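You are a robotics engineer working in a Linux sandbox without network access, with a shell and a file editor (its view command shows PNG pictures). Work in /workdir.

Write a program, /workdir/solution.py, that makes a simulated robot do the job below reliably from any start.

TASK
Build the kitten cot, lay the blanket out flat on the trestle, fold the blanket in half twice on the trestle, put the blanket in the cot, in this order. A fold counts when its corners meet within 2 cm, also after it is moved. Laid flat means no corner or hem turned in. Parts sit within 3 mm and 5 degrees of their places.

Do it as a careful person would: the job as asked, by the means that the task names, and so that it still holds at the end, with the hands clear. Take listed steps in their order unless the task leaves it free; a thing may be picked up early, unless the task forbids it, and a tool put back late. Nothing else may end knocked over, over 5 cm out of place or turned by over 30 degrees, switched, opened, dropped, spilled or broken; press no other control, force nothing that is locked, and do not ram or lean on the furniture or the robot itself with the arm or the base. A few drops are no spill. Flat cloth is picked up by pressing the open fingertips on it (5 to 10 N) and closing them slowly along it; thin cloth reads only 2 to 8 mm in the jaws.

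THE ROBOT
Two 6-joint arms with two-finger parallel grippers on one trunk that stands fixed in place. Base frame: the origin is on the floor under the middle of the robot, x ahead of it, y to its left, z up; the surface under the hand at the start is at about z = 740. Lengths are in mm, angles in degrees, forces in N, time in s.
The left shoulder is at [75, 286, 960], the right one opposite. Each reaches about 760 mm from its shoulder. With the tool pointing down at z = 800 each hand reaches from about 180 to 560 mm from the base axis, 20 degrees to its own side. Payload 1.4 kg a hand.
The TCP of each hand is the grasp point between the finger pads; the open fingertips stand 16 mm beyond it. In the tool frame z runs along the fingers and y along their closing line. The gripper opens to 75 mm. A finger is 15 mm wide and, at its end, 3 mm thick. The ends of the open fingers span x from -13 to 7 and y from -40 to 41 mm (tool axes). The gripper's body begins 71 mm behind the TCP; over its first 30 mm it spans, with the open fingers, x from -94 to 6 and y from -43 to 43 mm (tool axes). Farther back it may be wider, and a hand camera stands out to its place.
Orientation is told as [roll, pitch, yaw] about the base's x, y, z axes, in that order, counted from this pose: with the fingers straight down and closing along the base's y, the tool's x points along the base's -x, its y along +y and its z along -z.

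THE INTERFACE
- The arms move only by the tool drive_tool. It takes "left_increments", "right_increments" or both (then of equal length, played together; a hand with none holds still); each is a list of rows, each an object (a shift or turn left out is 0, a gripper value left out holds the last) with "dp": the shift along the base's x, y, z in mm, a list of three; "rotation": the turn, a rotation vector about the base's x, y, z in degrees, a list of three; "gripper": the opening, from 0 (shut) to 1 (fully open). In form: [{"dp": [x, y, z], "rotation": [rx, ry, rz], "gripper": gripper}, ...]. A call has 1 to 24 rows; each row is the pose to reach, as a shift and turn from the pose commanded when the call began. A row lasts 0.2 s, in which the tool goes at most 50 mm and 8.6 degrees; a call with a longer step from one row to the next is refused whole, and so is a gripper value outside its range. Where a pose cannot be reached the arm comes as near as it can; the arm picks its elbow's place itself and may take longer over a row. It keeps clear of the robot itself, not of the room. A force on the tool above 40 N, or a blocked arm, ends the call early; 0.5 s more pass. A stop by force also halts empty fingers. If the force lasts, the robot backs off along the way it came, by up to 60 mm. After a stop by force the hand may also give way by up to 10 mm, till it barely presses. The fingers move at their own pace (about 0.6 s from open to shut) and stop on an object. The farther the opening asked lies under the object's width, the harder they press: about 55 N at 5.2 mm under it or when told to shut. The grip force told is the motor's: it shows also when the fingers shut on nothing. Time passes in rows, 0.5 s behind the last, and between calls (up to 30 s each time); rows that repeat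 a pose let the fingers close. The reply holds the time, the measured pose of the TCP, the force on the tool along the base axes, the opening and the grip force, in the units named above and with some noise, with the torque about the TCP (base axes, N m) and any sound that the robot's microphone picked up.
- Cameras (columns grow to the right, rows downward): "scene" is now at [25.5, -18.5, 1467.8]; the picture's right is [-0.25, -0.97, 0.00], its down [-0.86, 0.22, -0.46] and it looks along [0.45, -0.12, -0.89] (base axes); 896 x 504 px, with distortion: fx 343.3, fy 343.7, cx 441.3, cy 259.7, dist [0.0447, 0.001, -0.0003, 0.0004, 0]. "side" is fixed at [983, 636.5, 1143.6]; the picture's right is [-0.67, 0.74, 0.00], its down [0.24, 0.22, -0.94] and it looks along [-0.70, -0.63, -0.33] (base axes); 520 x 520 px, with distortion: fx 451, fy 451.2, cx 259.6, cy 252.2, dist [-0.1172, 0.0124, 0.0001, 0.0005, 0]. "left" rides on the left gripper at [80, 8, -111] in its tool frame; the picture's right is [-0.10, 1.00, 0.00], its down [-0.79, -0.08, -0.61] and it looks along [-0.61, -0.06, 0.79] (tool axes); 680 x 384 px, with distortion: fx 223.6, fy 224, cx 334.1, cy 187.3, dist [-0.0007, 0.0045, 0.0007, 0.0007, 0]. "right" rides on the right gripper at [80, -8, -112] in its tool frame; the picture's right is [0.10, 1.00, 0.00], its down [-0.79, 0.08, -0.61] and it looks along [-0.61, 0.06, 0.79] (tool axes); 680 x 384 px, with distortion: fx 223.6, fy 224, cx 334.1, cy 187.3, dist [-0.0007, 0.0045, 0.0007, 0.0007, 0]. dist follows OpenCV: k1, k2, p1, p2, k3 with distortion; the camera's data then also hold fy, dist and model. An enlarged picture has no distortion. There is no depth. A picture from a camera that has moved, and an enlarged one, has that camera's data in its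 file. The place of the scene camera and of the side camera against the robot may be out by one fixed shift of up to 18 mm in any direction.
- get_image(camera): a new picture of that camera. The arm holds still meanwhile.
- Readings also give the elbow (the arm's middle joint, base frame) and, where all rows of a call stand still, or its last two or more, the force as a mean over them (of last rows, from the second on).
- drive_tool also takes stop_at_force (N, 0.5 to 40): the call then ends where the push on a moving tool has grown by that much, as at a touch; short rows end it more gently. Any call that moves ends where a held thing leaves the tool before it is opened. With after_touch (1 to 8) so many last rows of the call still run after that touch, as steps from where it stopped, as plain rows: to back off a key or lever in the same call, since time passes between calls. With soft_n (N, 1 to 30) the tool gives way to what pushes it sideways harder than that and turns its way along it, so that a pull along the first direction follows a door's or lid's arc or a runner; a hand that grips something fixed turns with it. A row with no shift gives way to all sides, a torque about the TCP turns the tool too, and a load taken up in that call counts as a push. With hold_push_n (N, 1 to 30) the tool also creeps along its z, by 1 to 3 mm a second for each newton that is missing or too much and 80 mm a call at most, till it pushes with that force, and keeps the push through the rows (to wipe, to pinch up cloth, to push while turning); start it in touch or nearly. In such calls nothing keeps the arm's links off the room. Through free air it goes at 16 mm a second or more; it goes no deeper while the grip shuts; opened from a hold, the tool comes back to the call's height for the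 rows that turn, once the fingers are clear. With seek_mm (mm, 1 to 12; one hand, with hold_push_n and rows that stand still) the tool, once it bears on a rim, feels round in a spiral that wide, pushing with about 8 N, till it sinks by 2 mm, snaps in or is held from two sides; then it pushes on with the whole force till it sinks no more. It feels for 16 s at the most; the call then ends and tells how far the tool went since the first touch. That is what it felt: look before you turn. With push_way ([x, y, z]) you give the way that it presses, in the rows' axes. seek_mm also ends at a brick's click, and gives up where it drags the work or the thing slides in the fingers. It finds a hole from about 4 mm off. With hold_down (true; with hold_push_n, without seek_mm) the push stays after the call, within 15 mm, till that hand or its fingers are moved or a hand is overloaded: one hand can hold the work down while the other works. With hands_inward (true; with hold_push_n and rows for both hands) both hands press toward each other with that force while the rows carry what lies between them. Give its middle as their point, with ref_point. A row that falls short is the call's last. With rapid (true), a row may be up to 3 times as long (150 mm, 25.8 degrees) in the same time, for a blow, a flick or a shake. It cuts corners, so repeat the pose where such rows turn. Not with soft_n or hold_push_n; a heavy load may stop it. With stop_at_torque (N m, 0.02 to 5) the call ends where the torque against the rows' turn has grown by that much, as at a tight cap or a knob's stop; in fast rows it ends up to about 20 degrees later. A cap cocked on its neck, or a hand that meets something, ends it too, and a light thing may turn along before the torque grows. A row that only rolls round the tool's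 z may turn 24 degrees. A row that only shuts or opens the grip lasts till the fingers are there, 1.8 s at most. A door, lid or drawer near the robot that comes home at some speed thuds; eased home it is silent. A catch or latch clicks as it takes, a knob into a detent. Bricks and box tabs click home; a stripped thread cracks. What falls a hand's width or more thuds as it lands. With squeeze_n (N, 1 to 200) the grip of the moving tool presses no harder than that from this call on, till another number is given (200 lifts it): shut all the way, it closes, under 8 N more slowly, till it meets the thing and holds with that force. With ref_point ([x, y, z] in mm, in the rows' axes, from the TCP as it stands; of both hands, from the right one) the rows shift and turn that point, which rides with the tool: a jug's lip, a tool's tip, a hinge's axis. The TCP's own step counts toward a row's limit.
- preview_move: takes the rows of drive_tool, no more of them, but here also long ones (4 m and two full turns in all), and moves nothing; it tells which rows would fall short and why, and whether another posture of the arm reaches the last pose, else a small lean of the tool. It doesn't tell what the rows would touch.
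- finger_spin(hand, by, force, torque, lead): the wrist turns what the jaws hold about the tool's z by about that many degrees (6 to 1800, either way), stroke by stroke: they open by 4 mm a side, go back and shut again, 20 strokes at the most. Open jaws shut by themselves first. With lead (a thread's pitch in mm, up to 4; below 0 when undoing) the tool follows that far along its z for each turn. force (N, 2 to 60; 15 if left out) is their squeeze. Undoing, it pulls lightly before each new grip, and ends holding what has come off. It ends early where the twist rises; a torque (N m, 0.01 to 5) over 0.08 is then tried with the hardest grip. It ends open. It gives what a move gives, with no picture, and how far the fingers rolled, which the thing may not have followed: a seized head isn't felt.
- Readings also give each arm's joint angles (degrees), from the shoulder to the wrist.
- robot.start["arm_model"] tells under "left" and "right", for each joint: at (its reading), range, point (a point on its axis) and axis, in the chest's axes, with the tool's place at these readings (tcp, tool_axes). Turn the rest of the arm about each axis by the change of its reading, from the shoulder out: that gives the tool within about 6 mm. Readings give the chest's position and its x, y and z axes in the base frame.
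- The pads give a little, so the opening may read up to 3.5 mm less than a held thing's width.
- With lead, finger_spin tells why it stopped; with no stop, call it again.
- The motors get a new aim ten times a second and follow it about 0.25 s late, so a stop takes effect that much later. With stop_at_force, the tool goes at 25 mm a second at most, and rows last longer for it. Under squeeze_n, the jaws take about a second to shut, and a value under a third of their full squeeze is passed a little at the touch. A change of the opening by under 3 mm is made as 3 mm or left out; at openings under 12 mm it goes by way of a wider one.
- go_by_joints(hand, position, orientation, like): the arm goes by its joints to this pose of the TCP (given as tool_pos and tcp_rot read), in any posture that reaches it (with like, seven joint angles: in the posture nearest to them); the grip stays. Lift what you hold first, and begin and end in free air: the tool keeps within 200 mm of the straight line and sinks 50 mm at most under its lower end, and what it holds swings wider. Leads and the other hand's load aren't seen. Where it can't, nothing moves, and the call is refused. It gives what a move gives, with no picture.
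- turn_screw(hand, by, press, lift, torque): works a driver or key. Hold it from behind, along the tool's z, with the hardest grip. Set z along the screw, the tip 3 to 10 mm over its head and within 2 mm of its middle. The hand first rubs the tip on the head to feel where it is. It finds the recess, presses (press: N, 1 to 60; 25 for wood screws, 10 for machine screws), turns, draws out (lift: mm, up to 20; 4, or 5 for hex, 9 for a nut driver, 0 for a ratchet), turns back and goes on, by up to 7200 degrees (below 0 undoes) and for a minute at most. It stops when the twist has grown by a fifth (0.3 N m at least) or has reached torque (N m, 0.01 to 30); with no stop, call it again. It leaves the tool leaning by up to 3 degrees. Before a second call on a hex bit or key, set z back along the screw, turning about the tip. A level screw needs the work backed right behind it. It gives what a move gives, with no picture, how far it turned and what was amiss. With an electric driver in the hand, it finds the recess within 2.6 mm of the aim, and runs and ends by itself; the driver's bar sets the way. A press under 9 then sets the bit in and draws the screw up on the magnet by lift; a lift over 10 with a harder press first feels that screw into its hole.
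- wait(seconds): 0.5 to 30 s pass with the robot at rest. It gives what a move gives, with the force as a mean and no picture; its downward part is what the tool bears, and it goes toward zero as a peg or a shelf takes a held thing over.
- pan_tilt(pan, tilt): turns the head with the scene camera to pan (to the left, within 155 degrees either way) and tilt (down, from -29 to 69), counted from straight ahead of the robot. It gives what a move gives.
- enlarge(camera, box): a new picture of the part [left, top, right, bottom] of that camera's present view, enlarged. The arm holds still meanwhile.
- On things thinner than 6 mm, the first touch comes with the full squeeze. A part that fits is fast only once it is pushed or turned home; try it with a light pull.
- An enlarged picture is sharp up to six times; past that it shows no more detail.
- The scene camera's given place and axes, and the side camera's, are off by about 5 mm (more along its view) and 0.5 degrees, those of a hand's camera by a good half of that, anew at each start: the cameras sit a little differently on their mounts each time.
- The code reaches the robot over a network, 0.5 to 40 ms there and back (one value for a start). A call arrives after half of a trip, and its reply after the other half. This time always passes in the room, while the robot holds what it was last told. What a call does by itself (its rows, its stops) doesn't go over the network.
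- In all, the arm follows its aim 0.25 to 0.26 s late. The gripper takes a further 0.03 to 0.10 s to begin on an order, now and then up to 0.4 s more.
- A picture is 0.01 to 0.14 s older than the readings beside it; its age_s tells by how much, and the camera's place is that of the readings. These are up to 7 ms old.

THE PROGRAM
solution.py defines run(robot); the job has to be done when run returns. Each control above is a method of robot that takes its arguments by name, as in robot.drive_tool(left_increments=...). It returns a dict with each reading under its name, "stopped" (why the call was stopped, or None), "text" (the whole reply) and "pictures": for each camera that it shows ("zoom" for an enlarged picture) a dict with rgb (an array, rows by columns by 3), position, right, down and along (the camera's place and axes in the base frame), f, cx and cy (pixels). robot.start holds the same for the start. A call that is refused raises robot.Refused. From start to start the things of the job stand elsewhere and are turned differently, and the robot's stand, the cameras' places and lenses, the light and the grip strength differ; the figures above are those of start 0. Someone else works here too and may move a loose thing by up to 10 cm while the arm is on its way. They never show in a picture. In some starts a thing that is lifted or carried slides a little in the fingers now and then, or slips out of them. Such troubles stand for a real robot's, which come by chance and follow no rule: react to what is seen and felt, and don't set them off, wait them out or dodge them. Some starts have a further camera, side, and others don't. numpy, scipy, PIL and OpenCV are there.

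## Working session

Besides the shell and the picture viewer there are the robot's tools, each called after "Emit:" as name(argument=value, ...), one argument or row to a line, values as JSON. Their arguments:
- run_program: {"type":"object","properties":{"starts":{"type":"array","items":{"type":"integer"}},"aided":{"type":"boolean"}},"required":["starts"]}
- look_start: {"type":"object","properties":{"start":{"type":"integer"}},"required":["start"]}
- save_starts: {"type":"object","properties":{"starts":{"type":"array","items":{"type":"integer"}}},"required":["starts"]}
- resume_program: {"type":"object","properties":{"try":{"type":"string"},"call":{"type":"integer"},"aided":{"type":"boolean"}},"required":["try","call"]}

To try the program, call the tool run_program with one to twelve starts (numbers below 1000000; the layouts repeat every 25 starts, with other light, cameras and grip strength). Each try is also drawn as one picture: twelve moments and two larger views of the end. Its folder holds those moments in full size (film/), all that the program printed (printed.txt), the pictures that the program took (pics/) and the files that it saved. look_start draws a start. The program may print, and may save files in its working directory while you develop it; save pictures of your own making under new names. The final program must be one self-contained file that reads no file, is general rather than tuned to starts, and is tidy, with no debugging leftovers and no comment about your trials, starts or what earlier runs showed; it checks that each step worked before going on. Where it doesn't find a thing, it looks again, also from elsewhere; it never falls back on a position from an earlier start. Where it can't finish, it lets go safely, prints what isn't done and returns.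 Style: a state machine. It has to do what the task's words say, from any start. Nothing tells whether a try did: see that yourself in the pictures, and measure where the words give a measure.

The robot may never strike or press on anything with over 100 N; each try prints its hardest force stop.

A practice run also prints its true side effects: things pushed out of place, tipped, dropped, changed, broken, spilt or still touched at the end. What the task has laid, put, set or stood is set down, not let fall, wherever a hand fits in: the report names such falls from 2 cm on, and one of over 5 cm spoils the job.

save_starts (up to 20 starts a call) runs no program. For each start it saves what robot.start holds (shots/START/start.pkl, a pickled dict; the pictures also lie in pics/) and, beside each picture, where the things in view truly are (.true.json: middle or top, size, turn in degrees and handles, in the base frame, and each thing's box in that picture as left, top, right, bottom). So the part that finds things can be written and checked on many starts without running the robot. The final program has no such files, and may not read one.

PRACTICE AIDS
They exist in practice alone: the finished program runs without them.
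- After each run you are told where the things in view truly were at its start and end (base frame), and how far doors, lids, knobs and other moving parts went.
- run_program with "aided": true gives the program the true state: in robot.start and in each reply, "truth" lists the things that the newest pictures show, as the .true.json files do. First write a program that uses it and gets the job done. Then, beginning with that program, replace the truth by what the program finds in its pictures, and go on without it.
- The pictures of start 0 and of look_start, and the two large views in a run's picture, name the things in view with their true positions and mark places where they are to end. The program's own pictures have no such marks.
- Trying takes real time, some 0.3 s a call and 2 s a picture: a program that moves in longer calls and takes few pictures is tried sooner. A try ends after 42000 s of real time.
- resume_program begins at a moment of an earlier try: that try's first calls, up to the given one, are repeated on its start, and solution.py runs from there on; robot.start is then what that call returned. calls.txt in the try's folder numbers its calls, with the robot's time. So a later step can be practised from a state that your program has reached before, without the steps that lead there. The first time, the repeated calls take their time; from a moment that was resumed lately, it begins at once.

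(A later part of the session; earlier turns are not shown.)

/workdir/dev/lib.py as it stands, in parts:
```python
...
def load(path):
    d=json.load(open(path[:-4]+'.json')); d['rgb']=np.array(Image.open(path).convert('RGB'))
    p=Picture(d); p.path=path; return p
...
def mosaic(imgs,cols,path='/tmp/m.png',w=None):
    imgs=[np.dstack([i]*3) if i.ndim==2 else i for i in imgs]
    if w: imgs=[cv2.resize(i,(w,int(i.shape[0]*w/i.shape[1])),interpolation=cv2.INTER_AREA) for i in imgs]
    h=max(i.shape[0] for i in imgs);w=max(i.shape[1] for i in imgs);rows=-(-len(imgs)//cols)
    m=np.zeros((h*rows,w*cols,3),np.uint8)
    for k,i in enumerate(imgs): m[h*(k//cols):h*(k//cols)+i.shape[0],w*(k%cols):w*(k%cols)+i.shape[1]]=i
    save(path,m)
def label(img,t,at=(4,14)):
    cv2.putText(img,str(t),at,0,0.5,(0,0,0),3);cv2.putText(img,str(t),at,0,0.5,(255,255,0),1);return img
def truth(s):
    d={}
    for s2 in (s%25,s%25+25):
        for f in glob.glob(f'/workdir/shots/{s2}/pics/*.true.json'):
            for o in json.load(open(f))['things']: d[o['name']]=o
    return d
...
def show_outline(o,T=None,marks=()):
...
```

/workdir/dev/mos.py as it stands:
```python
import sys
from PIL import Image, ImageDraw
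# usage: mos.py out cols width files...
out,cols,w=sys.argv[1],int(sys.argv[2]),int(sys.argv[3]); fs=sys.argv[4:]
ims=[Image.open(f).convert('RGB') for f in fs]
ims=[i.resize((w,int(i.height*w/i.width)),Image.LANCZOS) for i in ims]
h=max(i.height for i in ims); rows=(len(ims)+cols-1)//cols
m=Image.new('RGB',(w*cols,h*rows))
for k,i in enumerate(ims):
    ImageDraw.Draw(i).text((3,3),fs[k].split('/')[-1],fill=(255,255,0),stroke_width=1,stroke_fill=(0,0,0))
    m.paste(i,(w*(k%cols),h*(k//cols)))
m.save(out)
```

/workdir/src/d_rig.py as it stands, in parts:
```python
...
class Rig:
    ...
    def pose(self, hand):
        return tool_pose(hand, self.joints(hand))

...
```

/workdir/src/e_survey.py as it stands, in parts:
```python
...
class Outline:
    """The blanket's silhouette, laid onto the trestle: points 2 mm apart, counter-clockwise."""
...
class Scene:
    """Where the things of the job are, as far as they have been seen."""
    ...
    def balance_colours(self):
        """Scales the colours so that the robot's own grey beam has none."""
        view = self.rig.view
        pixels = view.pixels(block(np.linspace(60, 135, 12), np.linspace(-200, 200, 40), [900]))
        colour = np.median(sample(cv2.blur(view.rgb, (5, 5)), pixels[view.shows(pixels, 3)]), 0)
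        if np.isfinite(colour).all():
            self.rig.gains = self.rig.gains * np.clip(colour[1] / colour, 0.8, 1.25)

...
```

Emit:
run_program(
  starts=[0,3,8,13,14,17,18,22],
  aided=true,
)

```text
start 0: the program ran to its end; ended at 9 s after 9 calls; force stops 0; side effects: none; picture: runs/010_start0/film.png
truly, at the start (base frame, mm): headboard middle [354.0, 291.0, 820.0], turned 15.0 degrees; footboard middle [367.0, 243.0, 781.0], turned 15.0 degrees; blanket middle [349.0, -56.0, 763.0], its own corners [[323.0, 18.0, 747.0], [434.0, 46.0, 752.0], [327.0, -59.0, 794.0], [191.0, -143.0, 743.0]], 22% lying open; trestle top [530.0, 0.0, 740.0], turned -90.0 degrees; cot top [385.0, -420.0, 768.0], turned -90.0 degrees; board rack middle [361.0, 267.0, 753.0], turned 15.0 degrees; kitten cot middle [385.0, -420.0, 782.0], turned -90.0 degrees
truly, at the end (base frame, mm): headboard middle [354.0, 291.0, 820.0], turned 15.0 degrees; footboard middle [367.0, 243.0, 781.0], turned 15.0 degrees; blanket middle [349.0, -56.0, 763.0], its own corners [[323.0, 18.0, 747.0], [434.0, 46.0, 752.0], [327.0, -59.0, 794.0], [191.0, -143.0, 743.0]], 22% lying open; trestle top [530.0, 0.0, 740.0], turned -90.0 degrees; cot top [385.0, -420.0, 768.0], turned -90.0 degrees

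start 3: the program ran to its end; ended at 10 s after 9 calls; force stops 0; side effects: none; picture: runs/010_start3/film.png
truly, at the start (base frame, mm): headboard middle [54.0, 610.0, 820.0], turned 55.0 degrees; footboard middle [95.0, 582.0, 781.0], turned 55.0 degrees; blanket middle [456.0, 299.0, 764.0], its own corners [[376.0, 302.0, 744.0], [440.0, 431.0, 755.0], [455.0, 276.0, 803.0], [408.0, 129.0, 743.0]], 23% lying open; trestle top [481.0, 410.0, 740.0], turned -45.0 degrees; cot top [675.0, 11.0, 768.0], turned -45.0 degrees; board rack middle [75.0, 596.0, 753.0], turned 55.0 degrees
truly, at the end (base frame, mm): headboard middle [54.0, 610.0, 820.0], turned 55.0 degrees; footboard middle [95.0, 582.0, 781.0], turned 55.0 degrees; blanket middle [456.0, 299.0, 764.0], its own corners [[376.0, 302.0, 744.0], [440.0, 431.0, 755.0], [455.0, 276.0, 803.0], [408.0, 129.0, 743.0]], 23% lying open; trestle top [481.0, 410.0, 740.0], turned -45.0 degrees; cot top [675.0, 11.0, 768.0], turned -45.0 degrees; board rack middle [75.0, 596.0, 753.0], turned 55.0 degrees

start 8: the program ran to its end; ended at 10 s after 9 calls; force stops 0; side effects: none; picture: runs/010_start8/film.png
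truly, at the start (base frame, mm): headboard middle [212.0, 636.0, 820.0], turned 16.0 degrees; footboard middle [226.0, 588.0, 781.0], turned 16.0 degrees; blanket middle [431.0, 316.0, 764.0], its own corners [[363.0, 369.0, 744.0], [430.0, 450.0, 755.0], [425.0, 296.0, 790.0], [357.0, 157.0, 743.0]], 23% lying open; trestle top [516.0, 375.0, 740.0], turned -45.0 degrees; cot top [711.0, -25.0, 768.0], turned -45.0 degrees; board rack middle [219.0, 612.0, 753.0], turned 16.0 degrees
truly, at the end (base frame, mm): headboard middle [212.0, 636.0, 820.0], turned 16.0 degrees; footboard middle [226.0, 588.0, 781.0], turned 16.0 degrees; blanket middle [431.0, 316.0, 764.0], its own corners [[363.0, 369.0, 744.0], [430.0, 450.0, 755.0], [425.0, 296.0, 790.0], [357.0, 157.0, 743.0]], 23% lying open; trestle top [516.0, 375.0, 740.0], turned -45.0 degrees; cot top [711.0, -25.0, 768.0], turned -45.0 degrees

start 13: the program ran to its end; ended at 9 s after 9 calls; force stops 0; side effects: none; picture: runs/010_start13/film.png
truly, at the start (base frame, mm): headboard middle [379.0, 435.0, 820.0], turned 20.0 degrees; footboard middle [396.0, 388.0, 781.0], turned 20.0 degrees; blanket middle [426.0, 14.0, 764.0], its own corners [[366.0, 67.0, 743.0], [500.0, 126.0, 754.0], [414.0, -8.0, 799.0], [269.0, -83.0, 743.0]], 23% lying open; trestle top [580.0, 50.0, 740.0], turned -90.0 degrees; cot top [435.0, -370.0, 768.0], turned -90.0 degrees; board rack middle [387.0, 411.0, 753.0], turned 20.0 degrees; kitten cot middle [435.0, -370.0, 782.0], turned -90.0 degrees
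truly, at the end (base frame, mm): headboard middle [379.0, 435.0, 820.0], turned 20.0 degrees; footboard middle [396.0, 388.0, 781.0], turned 20.0 degrees; blanket middle [426.0, 14.0, 764.0], its own corners [[366.0, 67.0, 743.0], [500.0, 126.0, 754.0], [414.0, -8.0, 799.0], [269.0, -83.0, 743.0]], 23% lying open; trestle top [580.0, 50.0, 740.0], turned -90.0 degrees; cot top [435.0, -370.0, 768.0], turned -90.0 degrees

start 14: the program ran to its end; ended at 8 s after 8 calls; force stops 0; side effects: none; picture: runs/010_start14/film.png
truly, at the start (base frame, mm): headboard middle [433.0, 381.0, 820.0], turned 6.0 degrees; footboard middle [438.0, 331.0, 781.0], turned 6.0 degrees; blanket middle [411.0, -113.0, 765.0], its own corners [[376.0, -31.0, 760.0], [502.0, -15.0, 758.0], [389.0, -144.0, 819.0], [246.0, -182.0, 743.0]], 23% lying open; trestle top [580.0, -50.0, 740.0], turned -90.0 degrees; cot top [435.0, -470.0, 768.0], turned -90.0 degrees; board rack middle [435.0, 356.0, 753.0], turned 6.0 degrees; kitten cot middle [435.0, -470.0, 782.0], turned -90.0 degrees
truly, at the end (base frame, mm): headboard middle [433.0, 381.0, 820.0], turned 6.0 degrees; footboard middle [438.0, 331.0, 781.0], turned 6.0 degrees; blanket middle [411.0, -113.0, 765.0], its own corners [[376.0, -31.0, 760.0], [502.0, -15.0, 758.0], [389.0, -144.0, 819.0], [246.0, -182.0, 743.0]], 23% lying open; trestle top [580.0, -50.0, 740.0], turned -90.0 degrees; cot top [435.0, -470.0, 768.0], turned -90.0 degrees

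start 17: the program ran to its end; ended at 9 s after 9 calls; force stops 0; side effects: none; picture: runs/010_start17/film.png
truly, at the start (base frame, mm): headboard middle [430.0, 384.0, 820.0], turned 30.0 degrees; footboard middle [455.0, 341.0, 781.0], turned 30.0 degrees; blanket middle [491.0, 43.0, 765.0], its own corners [[442.0, 108.0, 746.0], [574.0, 143.0, 754.0], [469.0, 25.0, 795.0], [330.0, -32.0, 743.0]], 21% lying open; trestle top [580.0, 50.0, 740.0], turned -90.0 degrees; cot top [435.0, -370.0, 768.0], turned -90.0 degrees; board rack middle [443.0, 362.0, 753.0], turned 30.0 degrees; kitten cot middle [435.0, -370.0, 782.0], turned -90.0 degrees
truly, at the end (base frame, mm): headboard middle [430.0, 384.0, 820.0], turned 30.0 degrees; footboard middle [455.0, 341.0, 781.0], turned 30.0 degrees; blanket middle [491.0, 43.0, 765.0], its own corners [[442.0, 108.0, 746.0], [574.0, 143.0, 754.0], [469.0, 25.0, 795.0], [330.0, -32.0, 743.0]], 21% lying open; cot top [435.0, -370.0, 768.0], turned -90.0 degrees

start 18: the program ran to its end; ended at 8 s after 8 calls; force stops 0; side effects: none; picture: runs/010_start18/film.png
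truly, at the start (base frame, mm): headboard middle [534.0, 410.0, 820.0], turned -5.0 degrees; footboard middle [529.0, 360.0, 781.0], turned -5.0 degrees; blanket middle [435.0, -99.0, 764.0], its own corners [[366.0, -48.0, 747.0], [493.0, 24.0, 754.0], [411.0, -156.0, 803.0], [278.0, -197.0, 743.0]], 23% lying open; trestle top [580.0, -50.0, 740.0], turned -90.0 degrees; cot top [435.0, -470.0, 768.0], turned -90.0 degrees; board rack middle [532.0, 385.0, 753.0], turned -5.0 degrees; kitten cot middle [435.0, -470.0, 782.0], turned -90.0 degrees
truly, at the end (base frame, mm): headboard middle [534.0, 410.0, 820.0], turned -5.0 degrees; footboard middle [529.0, 360.0, 781.0], turned -5.0 degrees; blanket middle [435.0, -99.0, 764.0], its own corners [[366.0, -48.0, 747.0], [493.0, 24.0, 754.0], [411.0, -156.0, 803.0], [278.0, -197.0, 743.0]], 23% lying open; trestle top [580.0, -50.0, 740.0], turned -90.0 degrees; cot top [435.0, -470.0, 768.0], turned -90.0 degrees

start 22: the program ran to its end; ended at 9 s after 9 calls; force stops 0; side effects: none; picture: runs/010_start22/film.png
truly, at the start (base frame, mm): headboard middle [476.0, 365.0, 820.0], turned 3.0 degrees; footboard middle [479.0, 315.0, 781.0], turned 3.0 degrees; blanket middle [464.0, 49.0, 764.0], its own corners [[435.0, 126.0, 743.0], [582.0, 124.0, 749.0], [436.0, 60.0, 787.0], [286.0, 17.0, 745.0]], 21% lying open; trestle top [580.0, 50.0, 740.0], turned -90.0 degrees; cot top [435.0, -370.0, 768.0], turned -90.0 degrees; board rack middle [478.0, 340.0, 753.0], turned 3.0 degrees; kitten cot middle [435.0, -370.0, 782.0], turned -90.0 degrees
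truly, at the end (base frame, mm): headboard middle [476.0, 365.0, 820.0], turned 3.0 degrees; footboard middle [479.0, 315.0, 781.0], turned 3.0 degrees; blanket middle [464.0, 49.0, 764.0], its own corners [[435.0, 126.0, 743.0], [582.0, 124.0, 749.0], [436.0, 60.0, 787.0], [286.0, 17.0, 745.0]], 21% lying open; trestle top [580.0, 50.0, 740.0], turned -90.0 degrees; cot top [435.0, -370.0, 768.0], turned -90.0 degrees
```

```bash
cd /workdir; for d in runs/010_*; do echo == $d; grep -v "hand \|calibration \(left\|right\) [1-6] \|postures" $d/log.txt | cut -c1-230| tail -14; done; python dev/mos.py /tmp/m.png 3 640 runs/010_*/d*blanket.jpg
```

```text
== runs/010_start0
    sc.survey()
    ~~~~~~~~~^^
  File "/workdir/src/e_survey.py", line 333, in survey
    self.find_blanket()
    ~~~~~~~~~~~~~~~~~^^
  File "/workdir/src/e_survey.py", line 314, in find_blanket
    self.expect_blanket(outline.points)
    ~~~~~~~~~~~~~~~~~~~^^^^^^^^^^^^^^^^
  File "/workdir/src/e_survey.py", line 318, in expect_blanket
    centre, size, angle = cv2.minAreaRect(np.float32(points)[:, :2])
                          ~~~~~~~~~~~~~~~^^^^^^^^^^^^^^^^^^^^^^^^^^^
cv2.error: OpenCV(4.12.0) /io/opencv/modules/imgproc/src/convhull.cpp:143: error: (-215:Assertion failed) total >= 0 && (depth == CV_32F || depth == CV_32S) in function 'convexHull'


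== runs/010_start13
    sc.survey()
    ~~~~~~~~~^^
  File "/workdir/src/e_survey.py", line 333, in survey
    self.find_blanket()
    ~~~~~~~~~~~~~~~~~^^
  File "/workdir/src/e_survey.py", line 314, in find_blanket
    self.expect_blanket(outline.points)
    ~~~~~~~~~~~~~~~~~~~^^^^^^^^^^^^^^^^
  File "/workdir/src/e_survey.py", line 318, in expect_blanket
    centre, size, angle = cv2.minAreaRect(np.float32(points)[:, :2])
                          ~~~~~~~~~~~~~~~^^^^^^^^^^^^^^^^^^^^^^^^^^^
cv2.error: OpenCV(4.12.0) /io/opencv/modules/imgproc/src/convhull.cpp:143: error: (-215:Assertion failed) total >= 0 && (depth == CV_32F || depth == CV_32S) in function 'convexHull'


== runs/010_start14
    sc.survey()
    ~~~~~~~~~^^
  File "/workdir/src/e_survey.py", line 333, in survey
    self.find_blanket()
    ~~~~~~~~~~~~~~~~~^^
  File "/workdir/src/e_survey.py", line 314, in find_blanket
    self.expect_blanket(outline.points)
    ~~~~~~~~~~~~~~~~~~~^^^^^^^^^^^^^^^^
  File "/workdir/src/e_survey.py", line 318, in expect_blanket
    centre, size, angle = cv2.minAreaRect(np.float32(points)[:, :2])
                          ~~~~~~~~~~~~~~~^^^^^^^^^^^^^^^^^^^^^^^^^^^
cv2.error: OpenCV(4.12.0) /io/opencv/modules/imgproc/src/convhull.cpp:143: error: (-215:Assertion failed) total >= 0 && (depth == CV_32F || depth == CV_32S) in function 'convexHull'


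== runs/010_start17
    sc.survey()
    ~~~~~~~~~^^
  File "/workdir/src/e_survey.py", line 333, in survey
    self.find_blanket()
    ~~~~~~~~~~~~~~~~~^^
  File "/workdir/src/e_survey.py", line 314, in find_blanket
    self.expect_blanket(outline.points)
    ~~~~~~~~~~~~~~~~~~~^^^^^^^^^^^^^^^^
  File "/workdir/src/e_survey.py", line 318, in expect_blanket
    centre, size, angle = cv2.minAreaRect(np.float32(points)[:, :2])
                          ~~~~~~~~~~~~~~~^^^^^^^^^^^^^^^^^^^^^^^^^^^
cv2.error: OpenCV(4.12.0) /io/opencv/modules/imgproc/src/convhull.cpp:143: error: (-215:Assertion failed) total >= 0 && (depth == CV_32F || depth == CV_32S) in function 'convexHull'


== runs/010_start18
    sc.survey()
    ~~~~~~~~~^^
  File "/workdir/src/e_survey.py", line 333, in survey
    self.find_blanket()
    ~~~~~~~~~~~~~~~~~^^
  File "/workdir/src/e_survey.py", line 314, in find_blanket
    self.expect_blanket(outline.points)
    ~~~~~~~~~~~~~~~~~~~^^^^^^^^^^^^^^^^
  File "/workdir/src/e_survey.py", line 318, in expect_blanket
    centre, size, angle = cv2.minAreaRect(np.float32(points)[:, :2])
                          ~~~~~~~~~~~~~~~^^^^^^^^^^^^^^^^^^^^^^^^^^^
cv2.error: OpenCV(4.12.0) /io/opencv/modules/imgproc/src/convhull.cpp:143: error: (-215:Assertion failed) total >= 0 && (depth == CV_32F || depth == CV_32S) in function 'convexHull'


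== runs/010_start22
    sc.survey()
    ~~~~~~~~~^^
  File "/workdir/src/e_survey.py", line 333, in survey
    self.find_blanket()
    ~~~~~~~~~~~~~~~~~^^
  File "/workdir/src/e_survey.py", line 314, in find_blanket
    self.expect_blanket(outline.points)
    ~~~~~~~~~~~~~~~~~~~^^^^^^^^^^^^^^^^
  File "/workdir/src/e_survey.py", line 318, in expect_blanket
    centre, size, angle = cv2.minAreaRect(np.float32(points)[:, :2])
                          ~~~~~~~~~~~~~~~^^^^^^^^^^^^^^^^^^^^^^^^^^^
cv2.error: OpenCV(4.12.0) /io/opencv/modules/imgproc/src/convhull.cpp:143: error: (-215:Assertion failed) total >= 0 && (depth == CV_32F || depth == CV_32S) in function 'convexHull'


== runs/010_start3
    sc.survey()
    ~~~~~~~~~^^
  File "/workdir/src/e_survey.py", line 333, in survey
    self.find_blanket()
    ~~~~~~~~~~~~~~~~~^^
  File "/workdir/src/e_survey.py", line 314, in find_blanket
    self.expect_blanket(outline.points)
    ~~~~~~~~~~~~~~~~~~~^^^^^^^^^^^^^^^^
  File "/workdir/src/e_survey.py", line 318, in expect_blanket
    centre, size, angle = cv2.minAreaRect(np.float32(points)[:, :2])
                          ~~~~~~~~~~~~~~~^^^^^^^^^^^^^^^^^^^^^^^^^^^
cv2.error: OpenCV(4.12.0) /io/opencv/modules/imgproc/src/convhull.cpp:143: error: (-215:Assertion failed) total >= 0 && (depth == CV_32F || depth == CV_32S) in function 'convexHull'


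== runs/010_start8
    sc.survey()
    ~~~~~~~~~^^
  File "/workdir/src/e_survey.py", line 333, in survey
    self.find_blanket()
    ~~~~~~~~~~~~~~~~~^^
  File "/workdir/src/e_survey.py", line 314, in find_blanket
    self.expect_blanket(outline.points)
    ~~~~~~~~~~~~~~~~~~~^^^^^^^^^^^^^^^^
  File "/workdir/src/e_survey.py", line 318, in expect_blanket
    centre, size, angle = cv2.minAreaRect(np.float32(points)[:, :2])
                          ~~~~~~~~~~~~~~~^^^^^^^^^^^^^^^^^^^^^^^^^^^
cv2.error: OpenCV(4.12.0) /io/opencv/modules/imgproc/src/convhull.cpp:143: error: (-215:Assertion failed) total >= 0 && (depth == CV_32F || depth == CV_32S) in function 'convexHull'

Traceback (most recent call last):
  File "/workdir/dev/mos.py", line 5, in <module>
    ims=[Image.open(f).convert('RGB') for f in fs]
         ~~~~~~~~~~^^^
FileNotFoundError: [Errno 2] No such file or directory: 'runs/010_*/d*blanket.jpg'
```

View /tmp/m.png

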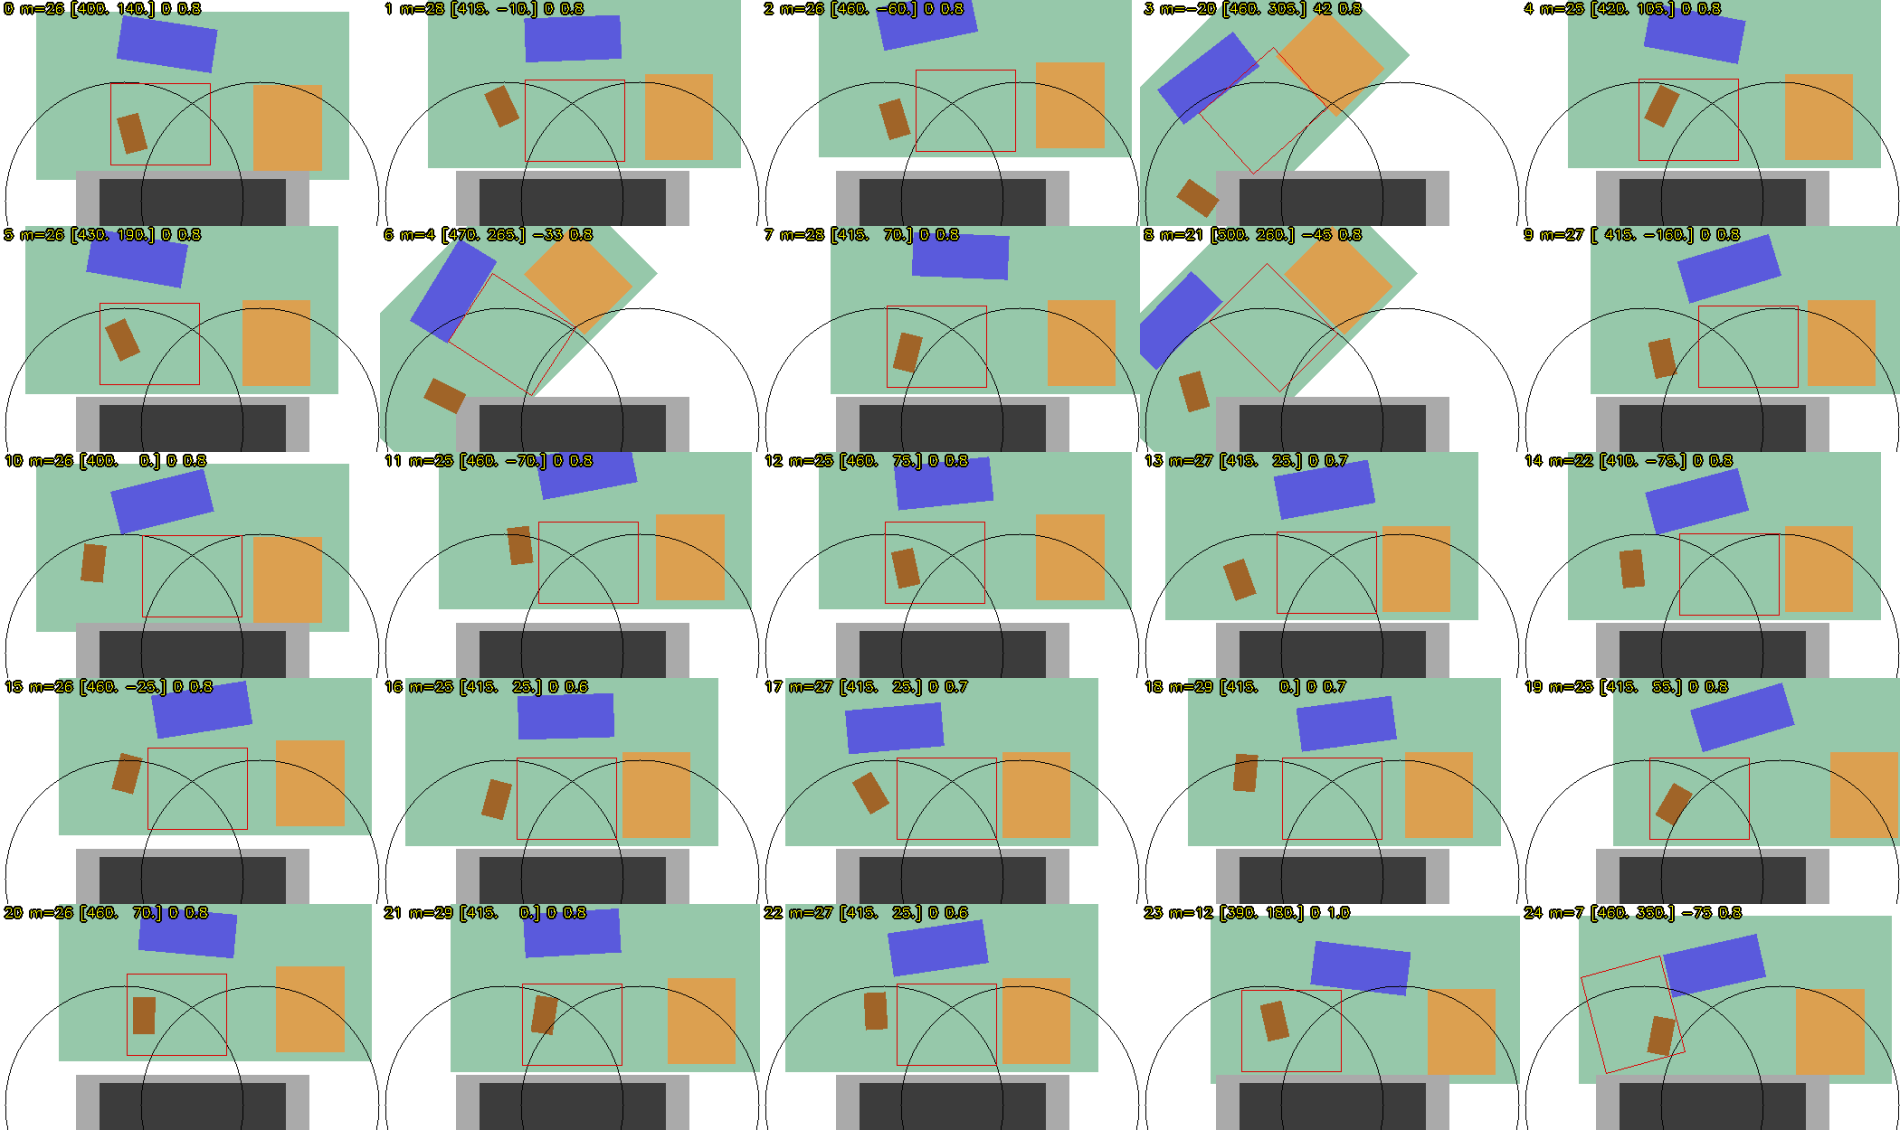

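```bash
cd /workdir; sed -i 's/np.float32(points)\[:, :2\])/np.asarray(points)[:, :2].astype(np.float32))/' src/e_survey.py
cat > /tmp/v.py <<'E'
import sys; sys.path.insert(0,'/workdir/dev')
from lib import *
ims=[]
for d in sorted(glob.glob('runs/010_*')):
    s=int(d.split('start')[1]); f=sorted(glob.glob(d+'/pics/*zoom.png'))[-1]; p=load(f)
    g=type('G',(),{})(); g.view=load(d+'/pics/000_scene.png'); g.gains=np.ones(3); Scene(g).balance_colours(); p.rgb*=g.gains.astype(np.float32)
    p.pose[2,3]-=10
    o=Outline(p,lambda x:np.ones(len(x))); im=show_outline(o,truth(s)); ims.append(label(im[:,130:766].copy(),s))
mosaic(ims,3)
E
python /tmp/v.py
```

```text
(no output)
```

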